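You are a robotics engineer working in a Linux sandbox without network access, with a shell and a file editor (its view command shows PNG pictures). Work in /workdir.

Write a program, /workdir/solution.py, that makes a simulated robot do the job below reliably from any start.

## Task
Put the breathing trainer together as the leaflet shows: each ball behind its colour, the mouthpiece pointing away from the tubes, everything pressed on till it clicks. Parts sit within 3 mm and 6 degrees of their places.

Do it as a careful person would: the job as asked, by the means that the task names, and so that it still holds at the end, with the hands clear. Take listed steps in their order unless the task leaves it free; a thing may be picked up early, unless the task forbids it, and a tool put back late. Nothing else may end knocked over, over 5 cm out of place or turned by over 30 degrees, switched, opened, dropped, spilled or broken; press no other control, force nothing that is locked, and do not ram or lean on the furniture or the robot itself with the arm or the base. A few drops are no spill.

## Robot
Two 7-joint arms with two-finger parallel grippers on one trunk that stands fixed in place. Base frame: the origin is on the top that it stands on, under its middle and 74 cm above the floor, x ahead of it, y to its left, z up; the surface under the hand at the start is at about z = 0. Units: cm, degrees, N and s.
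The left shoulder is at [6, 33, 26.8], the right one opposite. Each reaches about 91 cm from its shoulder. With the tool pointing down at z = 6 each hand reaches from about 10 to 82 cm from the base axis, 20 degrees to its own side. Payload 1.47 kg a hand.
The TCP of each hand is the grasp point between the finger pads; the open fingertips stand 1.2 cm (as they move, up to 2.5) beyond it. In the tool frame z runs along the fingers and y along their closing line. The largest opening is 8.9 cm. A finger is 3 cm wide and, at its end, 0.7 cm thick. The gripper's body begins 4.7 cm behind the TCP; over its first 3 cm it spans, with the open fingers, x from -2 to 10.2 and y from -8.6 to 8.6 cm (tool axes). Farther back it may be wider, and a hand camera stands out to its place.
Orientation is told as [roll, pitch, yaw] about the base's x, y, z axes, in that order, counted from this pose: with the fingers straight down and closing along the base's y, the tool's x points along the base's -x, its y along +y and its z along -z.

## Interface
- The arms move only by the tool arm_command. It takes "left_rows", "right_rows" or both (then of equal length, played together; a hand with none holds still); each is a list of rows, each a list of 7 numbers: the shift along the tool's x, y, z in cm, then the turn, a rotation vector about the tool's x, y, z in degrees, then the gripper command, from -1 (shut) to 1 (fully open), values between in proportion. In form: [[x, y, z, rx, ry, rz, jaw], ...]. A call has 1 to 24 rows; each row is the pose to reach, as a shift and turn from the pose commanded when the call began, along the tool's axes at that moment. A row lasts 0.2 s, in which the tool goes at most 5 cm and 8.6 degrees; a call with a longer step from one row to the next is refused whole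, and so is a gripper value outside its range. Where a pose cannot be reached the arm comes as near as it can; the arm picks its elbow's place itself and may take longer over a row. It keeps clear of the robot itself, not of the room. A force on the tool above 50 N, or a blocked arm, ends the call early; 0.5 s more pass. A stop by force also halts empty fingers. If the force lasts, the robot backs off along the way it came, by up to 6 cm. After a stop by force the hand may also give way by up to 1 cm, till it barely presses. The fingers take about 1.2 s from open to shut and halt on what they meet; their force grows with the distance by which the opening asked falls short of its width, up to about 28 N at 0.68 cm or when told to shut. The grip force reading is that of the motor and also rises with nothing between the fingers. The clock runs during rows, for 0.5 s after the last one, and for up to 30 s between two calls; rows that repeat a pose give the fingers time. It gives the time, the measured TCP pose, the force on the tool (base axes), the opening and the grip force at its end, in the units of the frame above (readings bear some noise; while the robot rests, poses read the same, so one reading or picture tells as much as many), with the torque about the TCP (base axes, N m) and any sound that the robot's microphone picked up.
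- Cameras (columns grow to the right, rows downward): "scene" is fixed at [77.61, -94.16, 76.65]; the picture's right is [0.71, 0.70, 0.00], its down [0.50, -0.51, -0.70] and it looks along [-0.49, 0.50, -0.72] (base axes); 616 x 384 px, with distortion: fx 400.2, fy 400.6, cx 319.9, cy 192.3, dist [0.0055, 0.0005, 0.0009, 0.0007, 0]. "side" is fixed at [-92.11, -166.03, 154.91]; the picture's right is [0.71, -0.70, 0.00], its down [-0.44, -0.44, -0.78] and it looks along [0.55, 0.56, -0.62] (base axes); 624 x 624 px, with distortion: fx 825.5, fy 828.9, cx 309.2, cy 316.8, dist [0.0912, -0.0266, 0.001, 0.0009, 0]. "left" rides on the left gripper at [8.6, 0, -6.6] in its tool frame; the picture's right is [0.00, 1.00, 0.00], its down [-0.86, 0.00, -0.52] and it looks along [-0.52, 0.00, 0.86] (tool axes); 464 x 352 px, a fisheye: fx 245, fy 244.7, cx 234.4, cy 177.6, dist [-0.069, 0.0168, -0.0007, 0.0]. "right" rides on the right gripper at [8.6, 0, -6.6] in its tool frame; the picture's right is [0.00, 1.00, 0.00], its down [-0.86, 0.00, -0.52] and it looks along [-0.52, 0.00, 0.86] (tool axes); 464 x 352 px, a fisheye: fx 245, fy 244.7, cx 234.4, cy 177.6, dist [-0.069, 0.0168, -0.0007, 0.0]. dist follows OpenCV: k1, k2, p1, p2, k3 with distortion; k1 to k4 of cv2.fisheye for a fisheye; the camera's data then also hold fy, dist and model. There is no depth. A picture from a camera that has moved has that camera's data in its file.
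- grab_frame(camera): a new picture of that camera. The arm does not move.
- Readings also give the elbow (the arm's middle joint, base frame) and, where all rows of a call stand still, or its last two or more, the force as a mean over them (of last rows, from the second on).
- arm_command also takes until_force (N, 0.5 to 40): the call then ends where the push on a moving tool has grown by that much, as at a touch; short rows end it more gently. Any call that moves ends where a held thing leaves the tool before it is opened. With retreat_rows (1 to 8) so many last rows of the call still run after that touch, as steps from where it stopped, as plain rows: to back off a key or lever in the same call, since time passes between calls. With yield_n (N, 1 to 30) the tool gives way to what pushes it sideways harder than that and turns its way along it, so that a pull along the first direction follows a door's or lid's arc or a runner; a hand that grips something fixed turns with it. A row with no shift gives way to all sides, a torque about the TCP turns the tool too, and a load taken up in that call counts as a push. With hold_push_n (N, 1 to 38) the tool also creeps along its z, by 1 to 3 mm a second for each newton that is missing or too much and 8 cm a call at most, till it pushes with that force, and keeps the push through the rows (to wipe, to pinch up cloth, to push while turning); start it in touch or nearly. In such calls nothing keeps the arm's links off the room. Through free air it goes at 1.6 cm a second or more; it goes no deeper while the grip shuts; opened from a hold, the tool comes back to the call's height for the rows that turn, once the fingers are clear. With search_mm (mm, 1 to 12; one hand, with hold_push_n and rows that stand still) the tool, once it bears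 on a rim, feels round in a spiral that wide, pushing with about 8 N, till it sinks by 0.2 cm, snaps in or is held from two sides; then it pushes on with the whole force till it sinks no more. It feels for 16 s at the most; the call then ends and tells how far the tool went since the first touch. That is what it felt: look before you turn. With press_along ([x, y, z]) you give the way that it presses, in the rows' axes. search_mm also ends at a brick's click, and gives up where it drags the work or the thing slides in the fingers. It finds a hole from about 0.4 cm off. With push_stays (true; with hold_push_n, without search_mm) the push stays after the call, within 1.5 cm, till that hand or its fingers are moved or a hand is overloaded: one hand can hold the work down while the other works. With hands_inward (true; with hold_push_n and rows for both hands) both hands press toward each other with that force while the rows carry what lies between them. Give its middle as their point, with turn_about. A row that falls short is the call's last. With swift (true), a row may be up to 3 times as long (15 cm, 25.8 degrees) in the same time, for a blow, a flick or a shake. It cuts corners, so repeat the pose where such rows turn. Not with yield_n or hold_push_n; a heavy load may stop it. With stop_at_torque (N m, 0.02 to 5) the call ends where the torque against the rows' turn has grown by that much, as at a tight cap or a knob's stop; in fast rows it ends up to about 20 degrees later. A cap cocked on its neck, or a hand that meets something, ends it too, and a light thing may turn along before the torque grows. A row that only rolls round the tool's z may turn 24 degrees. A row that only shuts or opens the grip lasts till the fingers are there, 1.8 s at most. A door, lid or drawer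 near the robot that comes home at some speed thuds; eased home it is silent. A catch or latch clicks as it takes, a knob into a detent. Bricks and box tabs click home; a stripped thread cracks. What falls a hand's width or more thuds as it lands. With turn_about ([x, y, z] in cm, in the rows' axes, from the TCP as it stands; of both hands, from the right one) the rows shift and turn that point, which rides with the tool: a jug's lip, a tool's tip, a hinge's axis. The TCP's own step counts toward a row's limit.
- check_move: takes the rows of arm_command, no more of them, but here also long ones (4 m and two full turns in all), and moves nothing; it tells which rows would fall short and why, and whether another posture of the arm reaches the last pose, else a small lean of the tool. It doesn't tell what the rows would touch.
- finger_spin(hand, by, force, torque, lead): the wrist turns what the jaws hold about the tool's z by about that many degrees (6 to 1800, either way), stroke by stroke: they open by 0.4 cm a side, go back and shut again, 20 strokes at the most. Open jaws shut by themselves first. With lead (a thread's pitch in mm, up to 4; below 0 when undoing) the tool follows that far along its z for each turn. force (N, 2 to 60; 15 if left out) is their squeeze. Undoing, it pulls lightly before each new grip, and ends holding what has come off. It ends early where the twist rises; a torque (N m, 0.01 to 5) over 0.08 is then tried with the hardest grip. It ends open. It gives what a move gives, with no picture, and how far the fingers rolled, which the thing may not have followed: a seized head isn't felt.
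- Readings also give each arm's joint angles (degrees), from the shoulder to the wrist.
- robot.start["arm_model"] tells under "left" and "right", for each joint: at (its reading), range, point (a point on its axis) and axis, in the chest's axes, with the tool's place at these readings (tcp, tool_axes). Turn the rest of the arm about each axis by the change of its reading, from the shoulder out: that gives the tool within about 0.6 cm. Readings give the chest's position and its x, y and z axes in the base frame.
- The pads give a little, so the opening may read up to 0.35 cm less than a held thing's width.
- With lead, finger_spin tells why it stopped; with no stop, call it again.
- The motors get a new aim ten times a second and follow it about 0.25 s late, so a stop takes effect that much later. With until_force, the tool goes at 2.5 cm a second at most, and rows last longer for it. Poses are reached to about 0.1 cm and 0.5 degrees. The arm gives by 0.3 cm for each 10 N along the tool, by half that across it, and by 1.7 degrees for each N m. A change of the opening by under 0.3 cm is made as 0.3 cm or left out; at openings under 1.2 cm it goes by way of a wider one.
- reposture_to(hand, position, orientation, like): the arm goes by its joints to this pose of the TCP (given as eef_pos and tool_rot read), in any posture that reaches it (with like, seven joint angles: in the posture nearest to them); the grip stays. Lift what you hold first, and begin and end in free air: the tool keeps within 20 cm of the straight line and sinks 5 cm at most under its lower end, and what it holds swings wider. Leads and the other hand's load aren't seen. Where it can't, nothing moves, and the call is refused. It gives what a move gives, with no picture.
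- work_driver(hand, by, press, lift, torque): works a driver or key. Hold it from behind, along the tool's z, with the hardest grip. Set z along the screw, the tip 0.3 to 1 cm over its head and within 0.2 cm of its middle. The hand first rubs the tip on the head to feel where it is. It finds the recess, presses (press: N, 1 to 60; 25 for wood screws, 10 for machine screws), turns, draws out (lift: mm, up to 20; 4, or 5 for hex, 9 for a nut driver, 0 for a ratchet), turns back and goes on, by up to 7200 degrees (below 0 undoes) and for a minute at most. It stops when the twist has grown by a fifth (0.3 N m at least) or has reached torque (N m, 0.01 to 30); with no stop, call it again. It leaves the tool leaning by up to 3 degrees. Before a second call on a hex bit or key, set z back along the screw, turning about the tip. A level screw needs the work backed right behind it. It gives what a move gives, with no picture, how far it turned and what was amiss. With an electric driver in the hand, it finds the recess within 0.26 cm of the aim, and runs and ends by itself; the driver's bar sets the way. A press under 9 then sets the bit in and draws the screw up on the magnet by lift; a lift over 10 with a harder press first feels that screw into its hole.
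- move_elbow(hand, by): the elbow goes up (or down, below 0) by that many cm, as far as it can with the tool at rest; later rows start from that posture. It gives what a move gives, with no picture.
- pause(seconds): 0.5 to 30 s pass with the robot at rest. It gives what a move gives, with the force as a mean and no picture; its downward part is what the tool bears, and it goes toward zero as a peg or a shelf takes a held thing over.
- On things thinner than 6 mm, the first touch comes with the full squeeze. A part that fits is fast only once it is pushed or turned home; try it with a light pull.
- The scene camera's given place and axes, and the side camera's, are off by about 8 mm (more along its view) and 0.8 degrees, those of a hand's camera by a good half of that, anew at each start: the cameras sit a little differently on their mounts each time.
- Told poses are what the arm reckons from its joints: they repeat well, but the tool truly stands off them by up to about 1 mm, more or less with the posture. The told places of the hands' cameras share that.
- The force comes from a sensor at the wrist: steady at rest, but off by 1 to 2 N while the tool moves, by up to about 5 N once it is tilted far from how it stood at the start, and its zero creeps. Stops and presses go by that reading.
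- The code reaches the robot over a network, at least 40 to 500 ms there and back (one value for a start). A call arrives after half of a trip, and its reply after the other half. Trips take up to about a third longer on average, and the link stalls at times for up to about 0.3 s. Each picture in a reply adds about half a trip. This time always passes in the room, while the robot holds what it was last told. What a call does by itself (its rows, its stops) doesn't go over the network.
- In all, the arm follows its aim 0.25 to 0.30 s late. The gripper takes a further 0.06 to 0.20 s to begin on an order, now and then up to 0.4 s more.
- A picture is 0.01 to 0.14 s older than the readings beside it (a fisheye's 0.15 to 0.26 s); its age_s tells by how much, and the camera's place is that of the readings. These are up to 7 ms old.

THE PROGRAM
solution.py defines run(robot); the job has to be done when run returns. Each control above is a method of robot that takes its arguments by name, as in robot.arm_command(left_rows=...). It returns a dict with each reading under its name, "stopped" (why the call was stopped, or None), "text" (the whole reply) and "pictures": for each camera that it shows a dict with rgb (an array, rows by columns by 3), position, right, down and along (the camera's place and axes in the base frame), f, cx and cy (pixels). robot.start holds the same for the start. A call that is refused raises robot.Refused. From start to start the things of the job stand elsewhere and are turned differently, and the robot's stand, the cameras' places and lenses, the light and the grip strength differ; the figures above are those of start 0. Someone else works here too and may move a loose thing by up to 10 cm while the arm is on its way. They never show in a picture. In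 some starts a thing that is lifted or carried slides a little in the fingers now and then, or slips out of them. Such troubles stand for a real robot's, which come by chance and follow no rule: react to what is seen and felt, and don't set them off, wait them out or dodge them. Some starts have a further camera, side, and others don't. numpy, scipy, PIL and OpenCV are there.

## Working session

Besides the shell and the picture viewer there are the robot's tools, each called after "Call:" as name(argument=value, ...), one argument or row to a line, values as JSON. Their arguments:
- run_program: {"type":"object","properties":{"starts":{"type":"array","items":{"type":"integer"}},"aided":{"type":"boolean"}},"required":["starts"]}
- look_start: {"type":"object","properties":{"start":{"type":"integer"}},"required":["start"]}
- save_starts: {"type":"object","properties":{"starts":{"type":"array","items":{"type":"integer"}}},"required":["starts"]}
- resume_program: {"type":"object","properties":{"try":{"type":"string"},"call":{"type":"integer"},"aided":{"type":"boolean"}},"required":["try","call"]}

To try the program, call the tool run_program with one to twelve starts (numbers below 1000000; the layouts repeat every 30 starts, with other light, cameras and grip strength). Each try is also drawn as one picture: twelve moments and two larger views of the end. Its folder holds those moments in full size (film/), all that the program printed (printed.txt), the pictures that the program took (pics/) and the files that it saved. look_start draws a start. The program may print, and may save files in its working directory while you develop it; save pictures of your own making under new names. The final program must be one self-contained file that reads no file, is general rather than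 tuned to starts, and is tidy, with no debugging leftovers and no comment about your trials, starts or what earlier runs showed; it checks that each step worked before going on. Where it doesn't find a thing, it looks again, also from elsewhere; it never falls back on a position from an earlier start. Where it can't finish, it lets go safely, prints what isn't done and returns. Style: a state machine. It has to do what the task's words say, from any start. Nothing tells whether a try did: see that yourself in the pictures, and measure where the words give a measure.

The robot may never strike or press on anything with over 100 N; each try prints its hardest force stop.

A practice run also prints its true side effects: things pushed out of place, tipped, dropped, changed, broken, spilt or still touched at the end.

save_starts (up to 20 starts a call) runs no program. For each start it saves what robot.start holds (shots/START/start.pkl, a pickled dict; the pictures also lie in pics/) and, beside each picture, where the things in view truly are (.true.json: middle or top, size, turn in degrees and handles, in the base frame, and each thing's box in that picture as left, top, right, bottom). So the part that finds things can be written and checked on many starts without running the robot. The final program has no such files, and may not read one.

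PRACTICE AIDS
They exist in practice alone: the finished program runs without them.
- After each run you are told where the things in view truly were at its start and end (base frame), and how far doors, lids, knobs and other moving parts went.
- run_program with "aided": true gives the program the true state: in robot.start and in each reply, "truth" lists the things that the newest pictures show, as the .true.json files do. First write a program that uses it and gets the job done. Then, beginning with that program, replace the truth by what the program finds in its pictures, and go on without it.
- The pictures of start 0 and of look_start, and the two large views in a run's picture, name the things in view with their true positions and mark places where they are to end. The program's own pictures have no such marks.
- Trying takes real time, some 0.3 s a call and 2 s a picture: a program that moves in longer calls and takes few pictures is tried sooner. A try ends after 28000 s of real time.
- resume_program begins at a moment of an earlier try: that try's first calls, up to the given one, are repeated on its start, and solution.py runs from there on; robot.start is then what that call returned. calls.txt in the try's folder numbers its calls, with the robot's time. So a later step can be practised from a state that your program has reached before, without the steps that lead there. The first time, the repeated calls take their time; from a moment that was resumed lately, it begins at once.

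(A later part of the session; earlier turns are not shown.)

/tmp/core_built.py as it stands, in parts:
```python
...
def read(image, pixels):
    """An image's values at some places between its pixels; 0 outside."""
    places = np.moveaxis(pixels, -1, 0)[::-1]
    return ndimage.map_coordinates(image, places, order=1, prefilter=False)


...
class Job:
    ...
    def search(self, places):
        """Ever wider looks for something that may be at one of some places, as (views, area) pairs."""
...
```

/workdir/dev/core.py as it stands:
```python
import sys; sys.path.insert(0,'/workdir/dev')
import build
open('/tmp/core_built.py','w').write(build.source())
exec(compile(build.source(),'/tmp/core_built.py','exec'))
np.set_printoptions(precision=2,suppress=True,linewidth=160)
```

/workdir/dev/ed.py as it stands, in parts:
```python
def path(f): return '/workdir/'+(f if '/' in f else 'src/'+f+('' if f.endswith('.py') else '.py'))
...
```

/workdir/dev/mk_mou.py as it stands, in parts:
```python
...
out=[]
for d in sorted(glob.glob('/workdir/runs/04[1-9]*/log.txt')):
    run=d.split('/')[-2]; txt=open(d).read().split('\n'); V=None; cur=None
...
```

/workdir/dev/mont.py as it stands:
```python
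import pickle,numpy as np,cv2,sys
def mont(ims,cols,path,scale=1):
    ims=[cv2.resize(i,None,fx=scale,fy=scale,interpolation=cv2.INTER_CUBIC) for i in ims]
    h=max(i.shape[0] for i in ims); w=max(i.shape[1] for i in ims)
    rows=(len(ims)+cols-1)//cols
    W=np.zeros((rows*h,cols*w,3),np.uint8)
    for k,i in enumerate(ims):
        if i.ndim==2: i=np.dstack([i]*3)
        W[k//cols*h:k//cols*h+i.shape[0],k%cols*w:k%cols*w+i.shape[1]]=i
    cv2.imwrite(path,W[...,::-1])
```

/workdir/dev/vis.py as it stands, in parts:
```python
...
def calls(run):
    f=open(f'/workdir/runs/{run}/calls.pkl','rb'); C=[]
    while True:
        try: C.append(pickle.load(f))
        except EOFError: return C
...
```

```bash
cd /workdir; grep -h "slipped" runs/0[3-5]*/log.txt | wc -l; for f in runs/0[2-5]*/log.txt; do grep -n "slipped" $f | while read l; do n=${l%%:*}; k=$(head -n $n $f | grep "   plan (" | tail -1 | cut -c1-60); echo "$f $k | $(echo $l | sed 's/.*call/call/' | cut -c1-75)"; done; done | sed 's#runs/##; s#/log.txt##'
```

```text
84
025_start107    plan ('cover', True, 'lean 0>0 cost 1.0', '[33.94 -73.52  | call 239 tool [34.09 -73.55 18.78] gap 0.68 stopped in row 9 (right hand): 
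025_start107    plan ('mouthpiece', True, 'lean 0>0 cost 2.3', '[11.02 -7 | call 356 tool [11.15 -74.26 11.09] gap 0.0 stopped in row 5 (right hand): t
026_start111    plan ('tube', True, 'lean 11>11 cost 1.0', '[21.18 -24.43 | call 56 tool [21.22 -24.41 24.98] gap 0.0 None [-0.6, -0.3, 0.4]
026_start111    plan ('tube', True, 'lean 0>0 cost 0.2', '[24.69 -12.94 0 | call 104 tool [24.53 -12.89 26.85] gap 0.0 None [-0.1, 0.2, -0.3]
026_start111    plan ('tube', True, 'lean 0>0 cost 0.8', '[24.48 -13.01 0 | call 161 tool [24.52 -13.01 25.61] gap 0.0 None [0.0, 0.4, 0.4]
026_start111    plan ('red ball', True, 'lean 31>0 cost 5.1', '[13.50 -22 | call 218 tool [13.69 -21.86 16.66] gap 0.0 None [-0.4, 0.4, 0.1]
026_start111    plan ('yellow ball', True, 'lean 0>0 cost 2.2', '[16.99 - | call 314 tool [16.88 -10.81 13.33] gap 0.0 None [-0.4, 0.5, 0.3]
026_start111    plan ('green ball', True, 'lean 11>0 cost 3.5', '[15.26 - | call 372 tool [15.33 -16.16 13.10] gap 0.0 None [-0.8, 0.5, 0.1]
026_start111    plan ('cover', True, 'lean 0>0 cost 2.1', '[38.65 -58.41  | call 466 tool [38.17 -58.21 15.55] gap 0.0 None [-0.7, 1.0, 0.1]
026_start111    plan ('filter', True, 'lean 22>22 cost 2.6', '[14.26 -69. | call 529 tool [14.47 -69.83 15.80] gap 0.0 None [-0.7, 0.7, 0.6]
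026_start111    plan ('mouthpiece', False, 'lean 0>3 cost 18.5', '[22.79  | call 621 tool [20.48 -63.16 12.71] gap 0.0 None [-0.4, 0.5, 0.5]
026_start112    plan ('tube', True, 'lean 0>0 cost 0.1', '[19.25 -6.53 0. | call 56 tool [19.44 -6.51 18.85] gap 0.0 None [0.0, 0.0, -0.3]
026_start112    plan ('tube', True, 'lean 0>0 cost 0.4', '[18.14 5.45 0.6 | call 107 tool [18.30 5.27 23.42] gap 0.0 None [0.1, -0.1, -0.3]
026_start112    plan ('tube', True, 'lean 0>0 cost 0.9', '[18.11 5.34 0.6 | call 164 tool [18.20 5.24 18.19] gap 0.0 None [0.1, -0.4, -0.1]
026_start112    plan ('red ball', True, 'lean 0>0 cost 2.2', '[9.75 -8.45 | call 220 tool [10.11 -8.96 15.71] gap 0.0 None [-0.1, -0.4, -0.2]
026_start112    plan ('yellow ball', True, 'lean 11>0 cost 3.3', '[8.19 3 | call 390 tool [8.64 3.83 12.91] gap 0.0 None [0.3, 0.2, -0.6]
026_start112    plan ('green ball', True, 'lean 0>0 cost 1.8', '[10.58 -1 | call 689 tool [10.37 -1.11 17.25] gap 0.0 None [0.2, 0.4, -0.5]
026_start112    plan ('cover', True, 'lean 0>0 cost 1.2', '[35.47 -42.64  | call 775 tool [35.26 -43.00 14.61] gap 0.0 None [0.2, 0.4, -0.6]
026_start112    plan ('filter', True, 'lean 22>22 cost 2.9', '[18.12 -15. | call 831 tool [18.56 -15.10 15.40] gap 0.0 None [0.5, 0.6, -0.5]
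026_start112    plan ('mouthpiece', False, 'lean 11>11 cost 20.4', '[20.4 | call 989 tool [18.74 -49.73 10.58] gap 0.0 None [0.4, 0.2, -0.4]
026_start113    plan ('tube', True, 'lean 0>0 cost 0.6', '[26.59 -38.41 0 | call 56 tool [26.59 -38.35 23.27] gap 0.0 None [0.2, -0.4, 0.0]
026_start113    plan ('tube', True, 'lean 11>11 cost 0.8', '[24.72 -26.57 | call 104 tool [24.77 -26.63 25.41] gap 0.0 None [0.1, -0.2, 0.4]
026_start113    plan ('tube', True, 'lean 11>11 cost 1.9', '[24.74 -26.50 | call 160 tool [24.76 -26.47 20.85] gap 0.0 None [-0.2, 0.3, 0.0]
026_start113    plan ('red ball', True, 'lean 22>0 cost 4.9', '[18.66 -39 | call 222 tool [18.68 -39.82 11.98] gap 0.0 None [0.4, 0.0, 0.1]
026_start113    plan ('yellow ball', True, 'lean 31>0 cost 5.3', '[16.77  | call 280 tool [16.96 -27.57 18.19] gap 0.0 None [0.3, 0.3, 0.4]
026_start113    plan ('green ball', True, 'lean 31>0 cost 5.5', '[17.74 - | call 422 tool [17.90 -33.95 14.31] gap 0.0 None [0.4, 0.1, 0.1]
026_start113    plan ('cover', True, 'lean 0>0 cost 0.9', '[15.33 -76.81  | call 593 tool [15.42 -76.73 9.72] gap 0.0 None [0.5, 0.0, 0.2]
026_start113    plan ('filter', True, 'lean 22>22 cost 2.7', '[15.96 -51. | call 651 tool [15.97 -52.19 16.98] gap 0.0 None [0.8, -0.1, 0.0]
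026_start114    plan ('tube', True, 'lean 11>11 cost 1.2', '[24.41 -11.09 | call 56 tool [24.45 -10.99 21.78] gap 0.0 None [-0.1, -0.1, -0.1]
026_start114    plan ('tube', True, 'lean 11>11 cost 1.0', '[23.48 -5.12  | call 115 tool [23.54 -5.10 27.22] gap 0.0 None [-0.5, -0.2, -0.1]
026_start114    plan ('tube', True, 'lean 0>0 cost 1.0', '[23.57 -5.20 0. | call 171 tool [23.58 -5.19 18.46] gap 0.0 None [-0.6, -0.6, 0.0]
026_start114    plan ('red ball', True, 'lean 0>11 cost 2.3', '[18.88 -3. | call 225 tool [19.02 -3.98 17.12] gap 0.0 None [-0.6, -0.6, 0.0]
026_start114    plan ('yellow ball', True, 'lean 0>0 cost 2.5', '[14.64 - | call 283 tool [14.76 -0.45 12.75] gap 0.0 None [-0.8, -0.5, 0.0]
026_start114    plan ('green ball', True, 'lean 0>0 cost 1.9', '[15.51 -6 | call 341 tool [15.53 -6.51 17.03] gap 0.0 None [-0.9, -0.4, 0.3]
026_start114    plan ('cover', True, 'lean 0>0 cost 2.2', '[53.10 -53.54  | call 399 tool [53.14 -53.43 14.24] gap 0.0 None [-0.7, -0.7, -0.2]
026_start114    plan ('filter', True, 'lean 22>22 cost 4.3', '[37.43 -35. | call 456 tool [37.82 -36.29 11.28] gap 0.0 None [-0.5, -0.8, 0.3]
026_start114    plan ('mouthpiece', False, 'lean 52>42 cost 13.9', '[21.1 | call 559 tool [18.75 -54.40 18.54] gap 0.0 None [-0.7, -0.3, 0.7]
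027_start119    plan ('mouthpiece', True, 'lean 11>11 cost 2.2', '[18.00  | call 393 tool [17.81 -63.26 13.54] gap 0.0 stopped in row 6 (right hand): t
027_start120    plan ('cover', True, 'lean 0>0 cost 0.6', '[45.52 -79.19  | call 257 tool [45.55 -78.99 11.61] gap 0.0 stopped in row 5 (right hand): t
028_start143    plan ('base', False, 'lean 0>0 cost 0.0', '[38.55 -41.07  | call 63 tool [35.21 -35.90 18.53] gap 0.0 stopped in row 4 (right hand): th
028_start154    plan ('cover', True, 'lean 0>0 cost 0.7', '[43.80 -75.00  | call 296 tool [43.84 -75.09 15.74] gap 1.45 stopped in row 7 (right hand): 
033_start155    plan ('mouthpiece', False, 'lean 31>30 cost 22.7', '[13.3 | call 391 tool [34.20 -41.71 9.97] gap 2.05 stopped in row 6 (right hand): t
034_start125    plan ('cover', True, 'lean 0>0 cost 1.1', '[38.34 -10.92  | call 240 tool [38.36 -10.88 16.03] gap 1.51 stopped in row 8 (right hand): 
034_start125    plan ('filter', True, 'lean 22>22 cost 2.6', '[28.90 -28. | call 302 tool [29.44 -27.77 19.26] gap 0.43 stopped in row 8 (right hand): 
034_start125    plan ('filter', False, 'lean 58>33 cost 11.9', '[25.41 -7 | call 400 tool [29.83 -6.36 38.99] gap 0.49 stopped (right hand): the held t
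034_start185    plan ('cover', True, 'lean 0>0 cost 1.1', '[38.48 -11.06  | call 232 tool [38.38 -11.16 15.58] gap 1.75 stopped in row 8 (right hand): 
034_start185    plan ('cover', False, 'lean 0>0 cost 7.1', '[41.32 -11.66 | call 271 tool [35.84 -22.29 19.07] gap 1.23 stopped (right hand): the held 
035_start32    plan ('tube', True, 'lean 0>0 cost 0.1', '[28.86 11.60 0. | call 77 tool [28.78 11.60 17.57] gap 0.0 None [0.0, 0.0, -0.2]
035_start32    plan ('cover', True, 'lean 0>0 cost 1.4', '[28.54 -25.01  | call 368 tool [28.63 -25.08 13.19] gap 0.0 None [-0.1, -0.8, -0.6]
035_start32    plan ('filter', True, 'lean 22>22 cost 3.1', '[2.27 -15.9 | call 495 tool [1.91 -15.38 9.35] gap 0.0 None [0.2, -1.4, -0.7]
035_start32    plan ('mouthpiece', False, 'lean 40>53 cost 14.4', '[15.0 | call 608 tool [17.95 -20.91 8.86] gap 0.0 None [-0.5, -0.9, -1.0]
035_start37    plan ('tube', True, 'lean 0>0 cost 0.0', '[30.98 11.93 0. | call 59 tool [30.92 11.98 17.30] gap 0.0 None [-0.1, 0.3, -0.3]
035_start37    plan ('cover', True, 'lean 0>0 cost 1.1', '[38.07 -24.15  | call 508 tool [38.11 -24.11 12.71] gap 0.0 None [-1.2, 0.5, 0.8]
035_start37    plan ('filter', True, 'lean 22>22 cost 2.7', '[11.44 -7.6 | call 576 tool [12.03 -7.23 8.37] gap 0.0 None [-1.2, 0.8, 0.9]
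035_start37    plan ('mouthpiece', False, 'lean 0>2 cost 24.2', '[22.42  | call 709 tool [22.78 -16.38 11.36] gap 0.0 None [-0.6, 0.5, 1.1]
035_start46    plan ('tube', True, 'lean 11>11 cost 0.7', '[26.56 -33.31 | call 58 tool [26.63 -33.32 20.11] gap 0.0 None [0.1, -0.2, -0.3]
035_start46    plan ('tube', False, 'lean 40>46 cost 10.7', '[14.60 -37. | call 180 tool [24.88 -34.48 13.86] gap 0.0 stopped in row 6 (right hand): t
035_start46    plan ('cover', True, 'lean 0>0 cost 0.6', '[46.03 -69.02  | call 412 tool [45.85 -68.92 10.87] gap 1.37 stopped in row 5 (right hand): 
035_start46    plan ('filter', True, 'lean 31>31 cost 4.8', '[11.88 -52. | call 477 tool [12.60 -51.94 10.15] gap 0.0 None [0.3, -0.2, 0.4]
035_start49    plan ('tube', True, 'lean 0>0 cost 0.4', '[25.10 -21.20 0 | call 92 tool [25.08 -21.21 19.51] gap 0.0 None [0.2, 0.0, -0.1]
035_start49    plan ('cover', True, 'lean 0>0 cost 0.8', '[38.48 -48.92  | call 395 tool [38.31 -48.94 11.99] gap 0.0 None [-0.1, -0.3, -0.4]
035_start49    plan ('filter', True, 'lean 22>22 cost 3.9', '[37.47 -36. | call 515 tool [37.66 -37.33 10.59] gap 0.0 None [0.0, -0.6, -0.4]
035_start49    plan ('mouthpiece', False, 'lean 52>42 cost 14.6', '[18.3 | call 672 tool [19.81 -54.02 7.88] gap 0.0 None [-0.6, -0.6, -0.3]
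035_start49    plan ('mouthpiece', False, 'lean 11>43 cost 34.5', '[33.0 | call 727 tool [34.38 -45.10 18.78] gap 2.0 stopped in row 9 (right hand): t
036_start31    plan ('tube', True, 'lean 11>11 cost 1.3', '[33.89 -34.48 | call 59 tool [33.93 -34.49 17.27] gap 0.0 None [0.1, 0.0, 0.6]
036_start31    plan ('cover', True, 'lean 0>0 cost 2.3', '[29.17 -45.99  | call 351 tool [29.39 -45.46 12.45] gap 0.0 None [-0.1, -0.1, 0.3]
036_start31    plan ('filter', True, 'lean 22>22 cost 2.8', '[19.88 -63. | call 410 tool [20.05 -64.15 9.39] gap 0.0 None [0.1, 0.0, 0.3]
036_start31    plan ('mouthpiece', True, 'lean 0>0 cost 1.8', '[34.42 -7 | call 505 tool [34.45 -72.88 9.49] gap 0.0 None [-0.1, -0.2, 0.4]
036_start34    plan ('tube', True, 'lean 11>11 cost 0.9', '[25.23 -30.75 | call 59 tool [25.25 -30.72 16.53] gap 0.0 None [-0.4, 1.1, -0.1]
036_start46    plan ('tube', True, 'lean 11>11 cost 0.7', '[26.61 -33.32 | call 58 tool [26.64 -33.17 18.70] gap 0.0 None [0.2, 0.0, -0.1]
036_start46    plan ('cover', True, 'lean 0>0 cost 1.1', '[46.01 -68.95  | call 397 tool [45.98 -68.88 13.76] gap 0.0 None [0.7, -0.2, 0.5]
036_start56    plan ('tube', True, 'lean 0>0 cost 0.3', '[29.47 -31.56 0 | call 93 tool [29.39 -31.52 16.67] gap 0.0 None [0.5, -0.3, 0.3]
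036_start57    plan ('tube', True, 'lean 0>0 cost 0.6', '[31.72 -35.46 0 | call 59 tool [31.66 -35.37 19.71] gap 0.0 None [-0.3, -0.1, 0.2]
036_start57    plan ('tube', False, 'lean 40>53 cost 11.6', '[34.29 -35. | call 160 tool [36.71 -46.09 11.90] gap 0.0 stopped in row 5 (right hand): t
036_start57    plan ('cover', True, 'lean 0>0 cost 2.4', '[32.28 -49.95  | call 488 tool [32.31 -49.37 14.27] gap 0.0 None [0.4, 0.0, -0.3]
036_start57    plan ('cover', True, 'lean 0>0 cost 1.6', '[38.41 -50.01  | call 517 tool [29.46 -52.11 19.56] gap 1.24 stopped (right hand): the held 
036_start57    plan ('filter', True, 'lean 22>22 cost 2.6', '[5.01 -61.1 | call 647 tool [4.89 -61.48 11.34] gap 0.0 None [0.2, 0.0, -0.1]
036_start57    plan ('mouthpiece', True, 'lean 0>0 cost 1.6', '[21.77 -7 | call 708 tool [21.80 -78.58 8.90] gap 0.0 None [0.3, 0.3, 0.0]
036_start68    plan ('tube', True, 'lean 11>11 cost 0.8', '[34.84 -28.12 | call 58 tool [34.88 -28.07 17.81] gap 0.0 None [0.1, -0.1, 0.2]
037_start101    plan ('tube', True, 'lean 11>11 cost 0.7', '[26.54 -32.61 | call 58 tool [26.63 -32.56 19.73] gap 0.0 None [0.3, 0.6, -0.4]
037_start101    plan ('cover', True, 'lean 0>0 cost 1.6', '[40.66 -73.82  | call 359 tool [40.48 -73.77 13.00] gap 0.0 None [0.1, 0.4, -0.7]
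037_start101    plan ('filter', True, 'lean 22>22 cost 2.7', '[12.27 -54. | call 435 tool [12.52 -54.60 10.56] gap 0.0 None [0.0, 0.7, -0.9]
037_start101    plan ('mouthpiece', False, 'lean 58>34 cost 11.7', '[25.5 | call 612 tool [27.94 -71.84 9.87] gap 0.0 None [-0.4, 0.0, -1.5]
037_start31    plan ('tube', True, 'lean 22>22 cost 1.8', '[33.93 -34.45 | call 102 tool [33.97 -34.34 17.52] gap 0.0 None [0.1, 0.0, 0.4]
037_start31    plan ('tube', True, 'lean 22>22 cost 1.8', '[36.79 -29.12 | call 125 tool [17.38 -48.32 27.55] gap 0.0 stopped (right hand): the held t
037_start62    plan ('tube', True, 'lean 0>0 cost 0.0', '[28.75 11.69 0. | call 59 tool [28.66 11.71 16.72] gap 0.0 None [-0.3, -0.1, 0.0]
037_start68    plan ('tube', True, 'lean 11>11 cost 0.8', '[34.80 -28.13 | call 58 tool [34.85 -28.23 17.53] gap 0.0 None [0.0, -0.1, 0.2]
037_start68    plan ('cover', True, 'lean 0>0 cost 1.1', '[38.73 -56.19  | call 393 tool [38.70 -56.06 11.56] gap 0.0 None [0.1, 0.2, -0.1]
037_start68    plan ('filter', True, 'lean 22>22 cost 2.9', '[17.47 -65. | call 451 tool [17.95 -65.08 11.86] gap 0.0 None [0.2, 0.0, 0.0]
037_start68    plan ('mouthpiece', False, 'lean 58>35 cost 13.8', '[24.6 | call 608 tool [23.39 -71.68 11.18] gap 0.0 None [0.2, -0.1, -0.2]
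037_start69    plan ('tube', True, 'lean 22>22 cost 1.6', '[24.08 -15.11 | call 58 tool [24.02 -15.00 19.41] gap 0.0 None [-0.3, 0.3, -0.6]
037_start69    plan ('cover', True, 'lean 11>11 cost 4.4', '[36.38 -60.5 | call 373 tool [36.25 -60.44 12.73] gap 0.0 None [-0.3, -0.1, -0.5]
037_start69    plan ('filter', True, 'lean 22>22 cost 2.5', '[33.09 -28. | call 431 tool [33.62 -28.32 8.77] gap 0.0 None [-0.7, 0.0, -0.5]
037_start69    plan ('mouthpiece', True, 'lean 11>11 cost 2.4', '[21.05  | call 534 tool [20.76 -59.70 10.52] gap 0.0 None [-0.5, -0.3, 0.1]
039_start32    plan ('tube', True, 'lean 0>0 cost 0.1', '[25.74 16.74 0. | call 91 tool [25.81 16.65 19.43] gap 0.0 None [0.2, -0.5, -0.2]
039_start46    plan ('tube', True, 'lean 0>0 cost 0.3', '[28.97 -27.84 0 | call 85 tool [28.97 -27.79 16.56] gap 0.0 None [0.2, 0.0, -0.1]
039_start49    plan ('tube', True, 'lean 0>0 cost 0.2', '[23.21 -15.44 0 | call 121 tool [23.21 -15.60 18.80] gap 0.0 None [0.1, -0.2, 0.0]
039_start69    plan ('tube', True, 'lean 22>22 cost 3.8', '[21.95 -9.44  | call 87 tool [21.71 -8.65 16.33] gap 0.0 None [-0.2, 0.2, -0.7]
040_start31    plan ('tube', True, 'lean 11>11 cost 1.3', '[33.89 -34.48 | call 55 tool [33.97 -34.48 26.79] gap 0.0 stopped in row 8 (right hand): th
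040_start31    plan ('cover', True, 'lean 0>0 cost 1.1', '[33.52 -52.98  | call 283 tool [33.55 -53.00 11.68] gap 2.04 stopped in row 5 (right hand): 
041_start211    plan ('tube', True, 'lean 11>11 cost 1.3', '[33.83 -34.43 | call 55 tool [33.85 -34.39 21.97] gap 0.0 stopped in row 6 (right hand): th
041_start218    plan ('cover', True, 'lean 0>0 cost 0.8', '[38.68 -56.11  | call 228 tool [38.55 -56.04 10.69] gap 2.4 stopped in row 5 (right hand): t
044_start246    plan ('tube', True, 'lean 0>0 cost 0.6', '[26.69 -28.36 0 | call 119 tool [32.78 -36.07 27.20] gap 0.0 stopped (right hand): the held t
044_start247    plan ('cover', True, 'lean 0>0 cost 1.0', '[38.32 -24.13  | call 246 tool [38.35 -24.09 18.68] gap 0.99 stopped in row 8 (right hand): 
044_start250    plan ('tube', True, 'lean 0>0 cost 0.6', '[26.65 -27.34 0 | call 54 tool [26.43 -27.36 24.32] gap 0.0 stopped in row 7 (right hand): th
044_start250    plan ('cover', True, 'lean 0>0 cost 0.6', '[45.38 -65.59  | call 271 tool [45.37 -65.68 12.89] gap 1.07 stopped in row 6 (right hand): 
045_start246    plan ('tube', True, 'lean 0>0 cost 0.6', '[26.69 -28.37 0 | call 119 tool [26.65 -28.35 22.43] gap 0.0 stopped in row 6 (right hand): t
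045_start253    plan ('filter', True, 'lean 22>22 cost 2.6', '[15.10 -65. | call 305 tool [15.47 -66.10 19.20] gap 0.0 stopped in row 9 (right hand): t
045_start254    plan ('filter', True, 'lean 22>22 cost 3.2', '[38.42 -51. | call 264 tool [38.97 -51.90 14.35] gap 0.0 stopped in row 7 (right hand): t
045_start255    plan ('tube', True, 'lean 11>11 cost 1.1', '[20.01 5.98 0 | call 95 tool [22.78 -2.98 27.38] gap 0.0 stopped (right hand): the held thi
045_start258    plan ('cover', False, 'lean 0>0 cost 5.5', '[32.40 -39.78 | call 252 tool [32.04 -44.82 16.36] gap 2.0 stopped in row 8 (right hand): t
048_start262    plan ('tube', True, 'lean 11>11 cost 0.9', '[19.40 -6.35  | call 88 tool [19.38 -6.37 19.53] gap 0.0 stopped in row 5 (right hand): the
048_start264    plan ('tube', False, 'lean 11>10 cost 6.0', '[22.35 -25.3 | call 128 tool [39.03 -24.01 15.77] gap 0.0 stopped in row 7 (right hand): t
049_start264    plan ('mouthpiece', False, 'lean 52>43 cost 14.6', '[21.0 | call 403 tool [18.58 -54.67 18.98] gap 2.3 stopped in row 9 (right hand): t
049_start264    plan ('mouthpiece', False, 'lean 52>42 cost 13.5', '[23.0 | call 462 tool [19.72 -60.23 23.86] gap 0.96 stopped (right hand): the held 
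050_start267    plan ('mouthpiece', True, 'lean 0>0 cost 1.7', '[21.72 -7 | call 301 tool [21.69 -78.48 11.45] gap 0.0 stopped in row 5 (right hand): t
050_start268    plan ('cover', True, 'lean 0>0 cost 0.6', '[40.03 -69.75  | call 252 tool [40.00 -69.69 14.21] gap 0.54 stopped in row 7 (right hand): 
050_start272    plan ('tube', True, 'lean 0>0 cost 0.1', '[25.69 16.68 0. | call 85 tool [25.72 16.71 26.78] gap 0.0 stopped in row 8 (right hand): the
050_start273    plan ('mouthpiece', True, 'lean 0>0 cost 1.5', '[21.92 -7 | call 426 tool [21.86 -76.11 17.02] gap 0.0 stopped in row 8 (right hand): t
050_start274    plan ('tube', True, 'lean 22>22 cost 1.7', '[25.05 -30.76 | call 74 tool [25.16 -30.79 26.76] gap 0.0 None [0.1, -0.1, 0.0]
050_start275    plan ('tube', True, 'lean 11>11 cost 1.3', '[19.19 1.57 0 | call 57 tool [13.60 -19.40 26.77] gap 0.0 stopped (right hand): the held th
051_start277    plan ('mouthpiece', False, 'lean 0>2 cost 19.9', '[22.51  | call 338 tool [33.63 -23.32 19.07] gap 1.56 stopped (right hand): the held 
051_start279    plan ('cover', True, 'lean 11>11 cost 4.6', '[36.14 -60.4 | call 242 tool [35.95 -60.40 12.64] gap 2.13 stopped in row 6 (right hand): 
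051_start280    plan ('mouthpiece', True, 'lean 11>11 cost 2.2', '[28.41  | call 289 tool [28.04 -65.69 18.90] gap 0.0 stopped in row 8 (right hand): t
051_start280    plan ('mouthpiece', False, 'lean 58>36 cost 13.4', '[16.0 | call 330 tool [17.81 -69.94 17.93] gap 1.87 stopped in row 9 (right hand): 
```

```bash
cd /workdir; cat > dev/slips.py <<'E'
import glob,re,collections,numpy as np
cnt=collections.Counter(); sl=collections.Counter()
for f in sorted(glob.glob('/workdir/runs/0*/log.txt')):
    run=f.split('/')[-2]; n=int(run[:3])
    if n<25 or n in (26,35,36,37,38,39): continue
    L=open(f).read().split('\n'); kind=None; w=None
    for i,l in enumerate(L):
        m=re.match(r"   plan \('([a-z ]+)', (\w+), '(lean \d+>\d+)",l)
        if m: kind=m[1].split()[-1]; full=m[1]; lean=m[3]
        m=re.match(r"   closed ([\d.]+)",l)
        if m and kind: w=round(float(m[1])*2)/2; cnt[kind,w]+=1
        m=re.search(r"slipped.*call (\d+) tool \[(.*?)\] gap",l)
        if m:
            sl[kind,w]+=1; p=np.array(m[2].split(),float); q=None
            for l2 in L[i:]:
                m2=re.match(r"   track %s True.* at \[(.*?)\]"%full,l2) or re.match(r"   study %s True.* at \[(.*?)\]"%full,l2)
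                if m2: q=np.array(m2[1].split(),float); break
            print(run,kind,w,lean,'z %.0f'%p[2],'swing' if 'in row' not in l else 'rise','dist',None if q is None else round(float(np.linalg.norm((q-p)[:2]))))
for k in sorted(cnt): print(k,cnt[k],sl[k])
E
python3 dev/slips.py | sort -k2,3 | cut -c1-80
```

```text
('cover', 2.0) 1 0
('ball', 2.0) 319 0
('ball', 2.5) 1 0
('tube', 2.5) 101 5
('mouthpiece', 2.5) 110 5
('base', 2.5) 21 1
('tube', 3.0) 243 6
('mouthpiece', 3.0) 7 0
('filter', 3.5) 42 1
('cover', 4.0) 134 13
('base', 4.0) 15 0
('filter', 4.0) 84 3
('mouthpiece', 4.5) 78 5
028_start143 base 2.5 lean 0>0 z 19 rise dist None
025_start107 cover 4.0 lean 0>0 z 19 rise dist None
027_start120 cover 4.0 lean 0>0 z 12 rise dist None
028_start154 cover 4.0 lean 0>0 z 16 rise dist None
034_start125 cover 4.0 lean 0>0 z 16 rise dist 2
034_start185 cover 4.0 lean 0>0 z 16 rise dist 3
034_start185 cover 4.0 lean 0>0 z 19 swing dist 6
040_start31 cover 4.0 lean 0>0 z 12 rise dist 2
041_start218 cover 4.0 lean 0>0 z 11 rise dist 0
044_start247 cover 4.0 lean 0>0 z 19 rise dist 0
044_start250 cover 4.0 lean 0>0 z 13 rise dist 3
045_start258 cover 4.0 lean 0>0 z 16 rise dist 3
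050_start268 cover 4.0 lean 0>0 z 14 rise dist 1
051_start279 cover 4.0 lean 11>11 z 13 rise dist 1
045_start254 filter 3.5 lean 22>22 z 14 rise dist 41
034_start125 filter 4.0 lean 22>22 z 19 rise dist 22
034_start125 filter 4.0 lean 58>33 z 39 swing dist 33
045_start253 filter 4.0 lean 22>22 z 19 rise dist 5
025_start107 mouthpiece 2.5 lean 0>0 z 11 rise dist None
027_start119 mouthpiece 2.5 lean 11>11 z 14 rise dist None
050_start267 mouthpiece 2.5 lean 0>0 z 11 rise dist 3
050_start273 mouthpiece 2.5 lean 0>0 z 17 rise dist 3
051_start280 mouthpiece 2.5 lean 11>11 z 19 rise dist 13
033_start155 mouthpiece 4.5 lean 31>30 z 10 rise dist None
049_start264 mouthpiece 4.5 lean 52>42 z 24 swing dist 8
049_start264 mouthpiece 4.5 lean 52>43 z 19 rise dist 3
051_start277 mouthpiece 4.5 lean 0>2 z 19 swing dist None
051_start280 mouthpiece 4.5 lean 58>36 z 18 rise dist None
040_start31 tube 2.5 lean 11>11 z 27 rise dist 6
041_start211 tube 2.5 lean 11>11 z 22 rise dist 6
044_start246 tube 2.5 lean 0>0 z 27 swing dist 13
045_start246 tube 2.5 lean 0>0 z 22 rise dist 6
050_start274 tube 2.5 lean 22>22 z 27 swing dist 6
044_start250 tube 3.0 lean 0>0 z 24 rise dist 6
045_start255 tube 3.0 lean 11>11 z 27 swing dist 14
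048_start262 tube 3.0 lean 11>11 z 20 rise dist 6
048_start264 tube 3.0 lean 11>10 z 16 rise dist 30
050_start272 tube 3.0 lean 0>0 z 27 rise dist 6
050_start275 tube 3.0 lean 11>11 z 27 swing dist 28
```

```bash
cd /workdir; cat src/g_plan.py
```

```text
# ---------------------------------------------------------------- planning

WAY_ROOM = 2.0
VIEW_CHANGES = ((0, 0), (5, 0), (10, 0), (16, 0), (8, 22), (16, 22))
LEANS = (0, 11, -11, 22, -22, 31, -31, 40, -40, -52, -58)
HANDY_LEAN = 35
MOST_LEAN = 62
MOST_SLIDE = 0.9
OPENING = 1.6
RELEASE = 1.0
SLACK = 0.2
REGRASP_COST = 3.0
HOPELESS = 9
NUDGE = 6.0
DRAG = 3.6
SHUT = Grip(None, None, 0.0, 0.0)
ON_TOP = Grip(None, None, 0.0, 1.2)
ENTERED = 0.3


def room_at(joints, balls, obstacles):
    tool = link_poses(joints)[7]
    return min(hand_room([tool], balls, obstacles)[0], arm_room(joints, balls, obstacles))


def swing_is_clear(start, end, balls, obstacles):
    """Whether the straight way in joint space stays near the straight line and clear of everything."""
    postures = np.linspace(start, end, int(abs(end - start).max() / 4) + 4)
    tools = np.array([link_poses(joints)[7] for joints in postures])
    track = tools[:, :3, 3]
    if norm(track - np.linspace(track[0], track[-1], len(track)), axis=1).max() > 17:
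        return False
    if track[:, 2].min() < min(track[0, 2], track[-1, 2]) - 3:
        return False
    room = np.minimum(hand_room(tools, balls, obstacles), [arm_room(q, balls, obstacles) for q in postures])
    return room.min() > min(WAY_ROOM, room[0], room[-1]) - 0.2


def way_stations(start, goal, spares):
    """Postures to go by when the direct swing is not clear: some plain ones, and spare ones strewn round them."""
    def above(joints):
        return posture(shifted(link_poses(joints)[7], 10 * UP))

    def raised(joints):
        heading = bearing(link_poses(joints)[7][:3, 3] - SHOULDER)
        return np.r_[heading, RAISED_JOINTS, np.clip(joints[6] + heading - joints[0] - joints[2], -160, 160)]

    first, last = raised(start), raised(goal)
    plain = [q for q in (above(goal), last, (first + last) / 2, first, above(start)) if q is not None]
    chance = np.random.default_rng(spares)
    strewn = chance.choice([start, goal, *plain], spares) + chance.normal(0, (18, 14, 0, 14, 8, 14, 25), (spares, 7))
    return plain + list(strewn.clip(JOINT_LOW + 8, JOINT_HIGH - 8))


def find_way(start, goal, stations, is_clear):
    """The fewest stations, and then the goal, with a clear swing to each from the one before; empty if none."""
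    ways = [[start]]
    for way in ways:
        if is_clear(way[-1], goal):
            return way[1:] + [goal]
        reached = [is_clear(way[-1], station) for station in stations]
        ways += [way + [station] for station in compress(stations, reached)]
        stations = list(compress(stations, np.logical_not(reached)))
    return []


def stood_off(tool, balls):
    """The nearest pose at this height with the room to the robot's own body that it needs for a swing."""
    for far in range(6):
        tools = [shifted(tool, step) for step in circle(far, count=12)]
        room = hand_room(tools, balls, Obstacles(ROBOT_SOLIDS))
        if room.max() > WAY_ROOM and posture(tools[room.argmax()]) is not None:
            return tools[room.argmax()]
    return tool


def travel(arm, goal, balls, obstacles):
    """Takes the arm to a posture. Close to the robot's own body the hand goes in straight lines."""
    tool = link_poses(goal)[7]
    leaving, arriving = stood_off(arm.tool, balls), stood_off(tool, balls)
    if apart(leaving, arm.tool):
        arm.glide(leaving, TOUCH)
    swing_over(arm, posture(arriving) if apart(arriving, tool) else goal, balls, obstacles)
    if apart(arriving, tool):
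        arm.glide(tool, TOUCH)


def swing_over(arm, goal, balls, obstacles):
    """Swings the arm to a posture, by as few stations as keep it clear."""
    refused = []

    def is_clear(start, end):
        untried = all(abs(np.r_[start, end] - swing).max() > 4 for swing in refused)
        return untried and swing_is_clear(start, end, balls, obstacles)

    for spares in (0, 0, 40, 120):
        stations = [q for q in way_stations(arm.joints, goal, spares) if room_at(q, balls, obstacles) > WAY_ROOM]
        for station in find_way(arm.joints, goal, stations, is_clear):
            if not arm.swing(station):
                refused.append(np.r_[arm.joints, station])
                break
            if station is goal:
                return
    raise NoWay("there is no clear way for the arm")


def view_pose(target, heading, distance, slant):
    """The tool pose from which the camera sees a point, clear above the fingers in its picture."""
    turn = tool_turn(heading, slant - 23)
    eye = target + rot_z(heading) @ rot_y(slant) @ UP * distance
    return pose(eye - turn @ CAMERA[:3, 3], turn)


def view_postures(target, heading, distance, slant, balls, obstacles):
    """The clear postures for looking at a point from about that heading, the best first."""
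    options = []
    for (farther, flatter), aside in product(VIEW_CHANGES, range(-180, 180, 15)):
        joints = posture(view_pose(target, heading + aside, distance + farther, slant + flatter))
        if joints is not None and room_at(joints, balls, obstacles) > WAY_ROOM:
            options.append((abs(aside) / 40 + farther / 4 + flatter / 5 + strain(joints), joints))
    return [joints for _, joints in sorted(options, key=lambda option: option[0])]


# A visit: the hand swings to the hover posture, goes straight down to the tool pose, and comes back up.
# part is the pose of the part that is taken or left there.
Visit = namedtuple("Visit", "tool part hover cost")
Route = namedtuple("Route", "kind grip pick place cost")
Plan = namedtuple("Plan", "thing route to_seat")


def slides(lean, sink, height):
    """How far off the pads' middle to take a point so that their low corner stays less than a height under it."""
    if not lean:
        return 0.0, 0.6, -0.6
    angle = np.radians(abs(lean))
    least = PAD_HALF_WIDTH + (sink * np.cos(angle) - height) / np.sin(angle)
    choices = max(least, 0), max(least, 0) + 0.4, -0.8
    return [-np.sign(lean) * slide for slide in choices if least <= slide < MOST_SLIDE]


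def grasps(kind, frame):
    """(cost, grip, tool pose) for each way to take a part with a level closing line, the plainest first."""
    options, solids = [], put(frame, kind.solids)
    part, bottom = Obstacles(solids), max(skin(solids)[:, 2].min(), 0)
    for rank, grip in enumerate(kind.grips):
        axis = UP if kind.form == "ball" else frame[:3, 2]
        closing = np.cross(axis, UP) if grip.closing is None else frame[:3, :3] @ grip.closing
        if abs(closing[2]) > 0.2:
            continue
        headings = np.arange(0, 360, 15) if norm(closing) < 0.2 else bearing(closing) + np.array([90, -90])
        contact = apply(frame, grip.point)
        for lean in LEANS:
            for heading, slide in product(headings, slides(lean, grip.sink, contact[2] - bottom - 0.16)):
                tool = pose(contact, tool_turn(heading, lean)) @ pose((slide, 0, grip.sink - tip_reach(grip.width)))
                if hand_room([tool], hand_balls(grip.width + OPENING), part)[0] > -SLACK:
                    options.append((min(rank, 2) + abs(lean) / 25 + 1.5 * abs(slide), grip, tool))
    return sorted(options, key=lambda option: option[0])


def laden(gap, kind, hold):
    """Balls that fill the hand together with what it holds."""
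    points = skin(put(hold, kind.solids))
    return np.vstack([hand_balls(gap), np.c_[points, np.zeros(len(points)), np.full(len(points), 0.2)]])


def rise_for(tool, balls, height):
    """How far a tool must rise for the hand and its load to pass over that height."""
    return height + 1.5 - (apply(tool, balls[:, :3])[:, 2] - balls[:, 3]).min()


def carry_height(kind):
    return 3.5 if kind.name == BASE.name else TALLEST


def plan_visit(tool, kind, frame, grip, opening, obstacles, slack=0.0):
    """The visit to a tool pose, or None if the hand or the arm lacks more room for it than the slack."""
    fingers = np.vstack([hand_balls(grip.width), hand_balls(grip.width + opening)])
    if between(tool[:3, 2], -UP) > MOST_LEAN or hand_room([tool], fingers, obstacles)[0] < -slack:
        return None
    rise = max(rise_for(tool, laden(grip.width, kind, inv(tool) @ frame), carry_height(kind)),
               rise_for(tool, fingers, TALLEST), 3.5)
    postures = [posture(shifted(tool, UP * z)) for z in (-0.5, rise / 2, rise)]
    if any(joints is None for joints in postures) or abs(np.diff(postures, axis=0)).max() > 45:
        return None
    tools = [shifted(tool, UP * z) for z in np.linspace(0, rise, 9)]
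    room = min(*hand_room(tools, fingers, obstacles), *(arm_room(joints, fingers, obstacles) for joints in postures))
    if room < -slack or hand_room(tools, fingers, KEEP_OUT).min() < 0.1:
        return None
    return Visit(tool, frame, postures[-1], strain(np.array(postures)).max() + 2 * max(1 - room, 0) ** 2)


def like_poses(kind, goal, hold):
    """The poses in which a held part fills the same place as at the goal."""
    spins = range(0, 360, 15)
    if kind.form == "ball":
        return [pose(goal[:3, 3], tool_turn(spin, lean) @ hold[:3, :3]) for spin in spins for lean in LEANS[:3]]
    return [goal @ level(yaw=spin) for spin in spins] if kind.form == "round" else [goal]


def shun(tool, failed):
    """The extra cost of a tool pose that is like some that have failed."""
    return 3 * sum(norm(step_between(tool, other) * (3, 3, 3, 1, 1, 1)) < 25 for other in failed)


def plan_place(kind, grip, hold, goal, obstacles, slack=0.0, failed=()):
    """The best visit that brings a held part to a goal, or None."""
    visits = (plan_visit(frame @ inv(hold), kind, frame, grip, RELEASE, obstacles, slack)
              for frame in like_poses(kind, goal, hold))
    return cheapest(visit._replace(cost=visit.cost + (between(visit.tool[:3, 2], -UP) / 30) ** 2
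                                   + shun(visit.tool, failed)) for visit in visits if visit)


def plan_picks(kind, frame, obstacles, failed=(), slack=0.0):
    """The best pick for each different hold, as routes without a place. Picks like the failed ones are shunned."""
    best = {}
    for cost, grip, tool in grasps(kind, frame):
        first_column = {"ball": 3, "round": 2}.get(kind.form, 0)
        likeness = (*grip.point, grip.width, *(inv(tool) @ frame)[:3, first_column:].round(1).flat)
        pick = plan_visit(tool, kind, frame, grip, OPENING, obstacles, slack)
        if pick and shun(tool, failed) < HOPELESS:
            cost += pick.cost + shun(tool, failed)
            if likeness not in best or cost < best[likeness].cost:
                best[likeness] = Route(kind, grip, pick, None, cost)
    return sorted(best.values(), key=lambda route: route.cost)


def plan_route(picks, goal, obstacles):
    """The best way to go on from one of the picks to a goal, or None."""
    best = None
    for route in picks:
        if best and route.cost >= best.cost:
            break
        place = plan_place(route.kind, route.grip, inv(route.pick.tool) @ route.pick.part, goal, obstacles)
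        if place and (not best or route.cost + place.cost < best.cost):
            best = route._replace(place=place, cost=route.cost + place.cost)
    return best


def first_grip(kind):
    return kind._replace(grips=kind.grips[:1])


def plan_seating(picks, goal, obstacles):
    return plan_route([route for route in picks if route.grip is route.kind.grips[0]], goal, obstacles)


def can_grip(kind, frame, opening, obstacles, most_lean=MOST_LEAN):
    return any(plan_visit(tool, kind, frame, grip, opening, obstacles) for _, grip, tool in grasps(kind, frame)
               if between(tool[:3, 2], -UP) < most_lean)


def free_poses(scene, kind, near, without=None, rest=None):
    """Poses on bare table for a part, the handiest first; upright, if no other rest is given."""
    grid, clearance, rest = scene.grid, scene.clearance(without), rest or kind.rests[0]
    outline = np.unique(skin(put(rest.pose, kind.solids))[:, :2].round(), axis=0)
    spots = grid.points()[::4, ::4, :2][clearance[::4, ::4] > 3]
    handiness = (abs(norm(spots - SHOULDER[:2], axis=1) - 30) / 8 + norm(spots - near[:2], axis=1) / 15
                 + (18 - spots[:, 0]).clip(0) / 6)
    options = []
    for yaw in range(0, 360, 30) if rest.period else (0,):
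        room = grid.sample(clearance, spots[:, None] + outline @ rot_z(yaw)[:2, :2].T).min(axis=1)
        costs = handiness + (5 - room).clip(0) / 1.5
        options += [(cost, *spot, yaw) for cost, spot in zip(costs[room > 1], spots[room > 1])]
    return [level(x, y, 0, yaw) @ rest.pose for _, x, y, yaw in sorted(options)]


def plan_parking(scene, hold, near):
    """The visit that puts a held part down on some bare table."""
    obstacles = Obstacles(scene.solids())
    for spot in free_poses(scene, hold.kind, near)[:96]:
        visit = plan_place(hold.kind, hold.grip, hold.pose, spot, obstacles, SLACK)
        if visit:
            return visit
    return None


def plan_push(kind, frame, obstacles):
    """The visit that sets the shut fingertips on the top of a part, or None."""
    top = apply(frame, UP * skin(kind.solids)[:, 2].max())
    tools = (pose(top + UP * (0.6 + 0.015 * lean), tool_turn(heading, lean)) @ level(z=-tip_reach(0))
             for lean in (0, 11, 22, 31) for heading in range(0, 360, 15))
    visits = (plan_visit(tool, kind, frame, SHUT, 0.0, obstacles) for tool in tools)
    return cheapest(visit._replace(cost=visit.cost + between(visit.tool[:3, 2], -UP) / 8) for visit in visits if visit)


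def strokes(points, ways):
    """(grip, first tool pose, shift) for moving a part's points along a way: pushed from behind, else drawn on top."""
    middle = points.mean(axis=0) * (1, 1, 0)
    for way, lean, side in product(ways, LEANS[:9], (90, -90)):
        behind, height = ((points - middle) @ way).min() - 1.4, 0.3 + PAD_HALF_WIDTH * np.sin(np.radians(abs(lean)))
        yield SHUT, pose(middle + behind * way + height * UP, tool_turn(bearing(way) + side, lean)), NUDGE * way
    top = points[points[:, 2] > points[:, 2].max() - 0.1].mean(axis=0)
    for way, behind, side in product(ways, (0.6, 0.0), (0, 180)):
        yield ON_TOP, pose(top - behind * way + 0.6 * UP, tool_turn(bearing(way) + side, 0)), DRAG * way


def plan_nudge(scene, thing):
    """The plan by which the shut fingers move a low part along the table to where it has more room, or None."""
    kind, points = thing.kind, skin(put(thing.pose, thing.kind.solids))
    if points[:, 2].min() > TRAY_TOP / 2 or points[:, 2].max() > TALLEST / 3:
        return None
    obstacles, ways = (Obstacles(scene.solids()), Obstacles(scene.solids(thing))), circle(1, count=36)
    room = scene.grid.sample(scene.clearance(thing), thing.centre + ways[:, None] * np.linspace(0, NUDGE, 3)[:, None])
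    gains = room.mean(axis=1) - room[:, 0]
    for grip, tips, shift in strokes(points, ways[np.argsort(-gains)[:(gains > 0).sum()]]):
        tool = tips @ level(z=-tip_reach(0))
        visits = [plan_visit(shifted(tool, shift * share), kind, shifted(thing.pose, shift * share), grip, 0.0,
                             obstacles[share > 0]) for share in np.linspace(0, 1, 4).tolist()]
        if all(visits):
            return Plan(thing, Route(kind, grip, visits[0], visits[-1], 0.0), False)
    return None


def plan_regrasp(scene, thing, picks, goal):
    """The route to a rest from which a new hold can bring a part to the goal, or a step nearer to that."""
    kind, obstacles = thing.kind, Obstacles(scene.solids(thing))
    ranks = [rest is rest_of(kind, thing.pose) for rest in kind.rests].index(True) + 1
    spots = [free_poses(scene, kind, thing.centre, thing, rest) for rest in kind.rests[:ranks]]

    def ways(picks, ranks, turns):
        """The routes to the first few rests from which there is a way onward, with the cost of that."""
        for rank in range(ranks if picks else 0):
            for number, spot in enumerate(spots[rank][:turns if kind.rests[rank].period else turns // 8]):
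                route = plan_route(picks, spot, obstacles)
                if route and onward(rank, number):
                    yield route._replace(cost=route.cost + onward(rank, number).cost + REGRASP_COST)

    @lru_cache(maxsize=None)
    def onward(rank, number):
        if rank:
            return next(ways(plan_picks(kind, spots[rank][number], obstacles), rank, 16), None)
        return plan_seating(plan_picks(first_grip(kind), spots[0][number], obstacles), goal, obstacles)

    return cheapest(ways(picks, ranks, 96), 5)


def cheapest(options, count=None):
    return min(islice(options, count), key=lambda option: option.cost, default=None)


def assembly(steps):
    """The base and the parts of some steps, as one part."""
    solids = BASE.solids + [solid for step in steps for solid in put(step.seat, step.kind.solids)]
    covered = [step for step in steps if step.kind is COVER]
    grips = [grip._replace(point=apply(step.seat, grip.point)) for step in covered for grip in COVER.grips[:1]]
    return BASE._replace(solids=solids, grips=grips or BASE.grips)


def is_roomy(scene, frame, steps, margin):
    """Whether the hand has room for all steps that are left, with the base at this pose."""
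    fixed = [solid._replace(radius=solid.radius + margin) for solid in ROBOT_SOLIDS + scene.stands]
    return all(can_grip(first_grip(step.kind), frame @ step.release, RELEASE,
                        Obstacles(fixed + put(frame, assembly(steps[:number]).solids)), HANDY_LEAN)
               for number, step in reversed(list(enumerate(steps))) if number >= len(scene.seated))


def plan_part_move(scene, thing, steps, failed, slack=0.0):
    """The plan that brings a part to its seat, or a step nearer to that, with the base where it is; or None."""
    goal = scene.of_kind(BASE)[0].pose @ steps[len(scene.seated)].release
    obstacles = Obstacles(scene.solids(thing))
    picks = plan_picks(thing.kind, thing.pose, obstacles, failed, slack)
    route = plan_seating(picks, goal, obstacles)
    detour = None if route and thing.is_upright else plan_regrasp(scene, thing, picks, goal)
    return Plan(thing, detour, False) if detour else route and Plan(thing, route, True)


def plan_base_move(scene, thing, steps, failed):
    """The plan that brings the base to where the next part, and the rest of the job, can be got at; or None."""
    base, kind = scene.of_kind(BASE)[0], assembly(scene.seated)
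    obstacles, bystanders = Obstacles(scene.solids(base)), scene.solids(base, thing)
    if not plan_picks(thing.kind, thing.pose, Obstacles(bystanders), failed):
        return None
    picks = plan_picks(kind, base.pose, obstacles, failed)
    routes = (plan_route(picks, spot, obstacles) for spot in free_poses(scene, kind, base.centre, base)[:300])
    handy = (route for route in routes if route and is_roomy(scene, route.place.part, steps, 2.5)
             and can_grip(thing.kind, thing.pose, OPENING, Obstacles(bystanders + put(route.place.part, kind.solids))))
    return next((Plan(base, route, False) for route in islice(handy, 5)
                 if plan_part_move(scene.supposing(base, route.place.part), thing, steps, failed)), None)


def plan_next(scene, thing, steps, failed):
    """What to move next, by which route, and whether that ends in the part's seat; None if nothing helps."""
    first, second = plan_part_move, plan_base_move
    if not is_roomy(scene, scene.of_kind(BASE)[0].pose, steps, 1.0):
        first, second = second, first
    return (first(scene, thing, steps, failed) or second(scene, thing, steps, failed)
            or plan_part_move(scene, thing, steps, failed, SLACK) or plan_nudge(scene, thing))


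# A touch on a seat's rim: where the part was, how high it stood, and the way toward the opening that was felt.
Probe = namedtuple("Probe", "place height toward")


def next_probe(probes):
    """Where the seat's opening most likely is, as a level step from where it was seen."""
    cells = Grid((-0.8, -0.8), (0.81, 0.81), 0.02).points()[..., :2]
    belief = (1 + (norm(cells, axis=2) / 0.25) ** 2) ** -2
    for probe in probes:
        dip = max(other.height for other in probes) - probe.height
        distance = norm(cells - probe.place, axis=2)
        if dip < ENTERED:
            belief *= 1.02 - np.exp(-(distance / 0.09) ** 4)
            belief *= np.exp(0.7 * unit(cells - probe.place) @ probe.toward / max(norm(probe.toward), 1))
        if dip > 0.08:
            belief *= 0.2 + np.exp(-(distance / 0.2) ** 2)
    return cells.reshape(-1, 2)[ndimage.gaussian_filter(belief, 3).argmax()]
```

```bash
cd /workdir; python3 - <<'E'
import sys; sys.path.insert(0,'/workdir/dev')
from vis import *
C=calls('051_start280')
for n in (326,327,330):
    print(n,C[n][0],str(C[n][1])[:400]); print(C[n][2]['text'][:200] if n==330 else '')
E
sed -n 326,334p runs/051_start280/calls.txt | cut -c1-150
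cat > solution.py <<'E'
def run(robot):
    r=robot.arm_command(right_rows=[[0,0,0,0,0,0,-1.0]]*3); print(r['right_finger_gap'],r['right_finger_force'])
    robot.pause(seconds=0.5); robot.grab_frame(camera='right')
    import numpy as np
    from scipy.spatial.transform import Rotation as R
    M=R.from_euler('xyz',r['right_tool_rot'],degrees=True).as_matrix()@np.diag([-1.,1,-1])
    up=M.T@[0,0,1.]
    r=robot.arm_command(right_rows=[[*map(float,up*16.2*(i+1)/9),0,0,0,-1.0] for i in range(9)]); print(r['text'][:150], r['right_eef_pos'], r['right_finger_gap'])
    import re
    print(re.findall('heard.*',r['text']))
    for i in range(3):
        r=robot.pause(seconds=1); print(re.findall('heard.*',r['text']))
E
```

```text
326 arm_command {'right_rows': [[0.051865504011114894, -0.02296444061208547, -0.016897676350971835, -0.09665976457710189, 0.13024865809212302, 0.05675728142142131, 0.393258426966292]], 'until_force': 6.0}

327 arm_command {'right_rows': [[0, 0, 0, 0, 0, 0, -1.0], [0, 0, 0, 0, 0, 0, -1.0], [0, 0, 0, 0, 0, 0, -1.0]]}

330 arm_command {'right_rows': [[1.5161319149124006, 0.13348762444002915, -0.9379329363603818, 7.061407572781166e-17, -5.649126058224933e-16, 8.847558854477362e-17, -1.0], [3.0322638298248012, 0.2669752488800583, -1.8758658727207635, 1.4122815145562332e-16, -1.1298252116449865e-15, 1.7695117708954725e-16, -1.0], [4.548395744737202, 0.40046287332008745, -2.8137988090811454, 2.1184222718343498e-16, -1.6947378174674
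t: 487.9
left_eef_pos: [-32.93, 47.1, 46.02]
left_tool_rot: [-0.1, 0.0, -20.0]
left_ft_force: [-0.3, 0.1, -0.3]
left_torque: [-0.01, -0.06, 0.0]
left_finger_gap: 8.89
left_finger_force: 0.0
left_joint
326 482.8 s arm_command
327 484.6 s arm_command
328 485.6 s pause
329 485.7 s grab_frame
330 487.9 s arm_command
331 489.3 s arm_command
332 490.1 s arm_command
333 492.6 s reposture_to
334 493.8 s reposture_to
```

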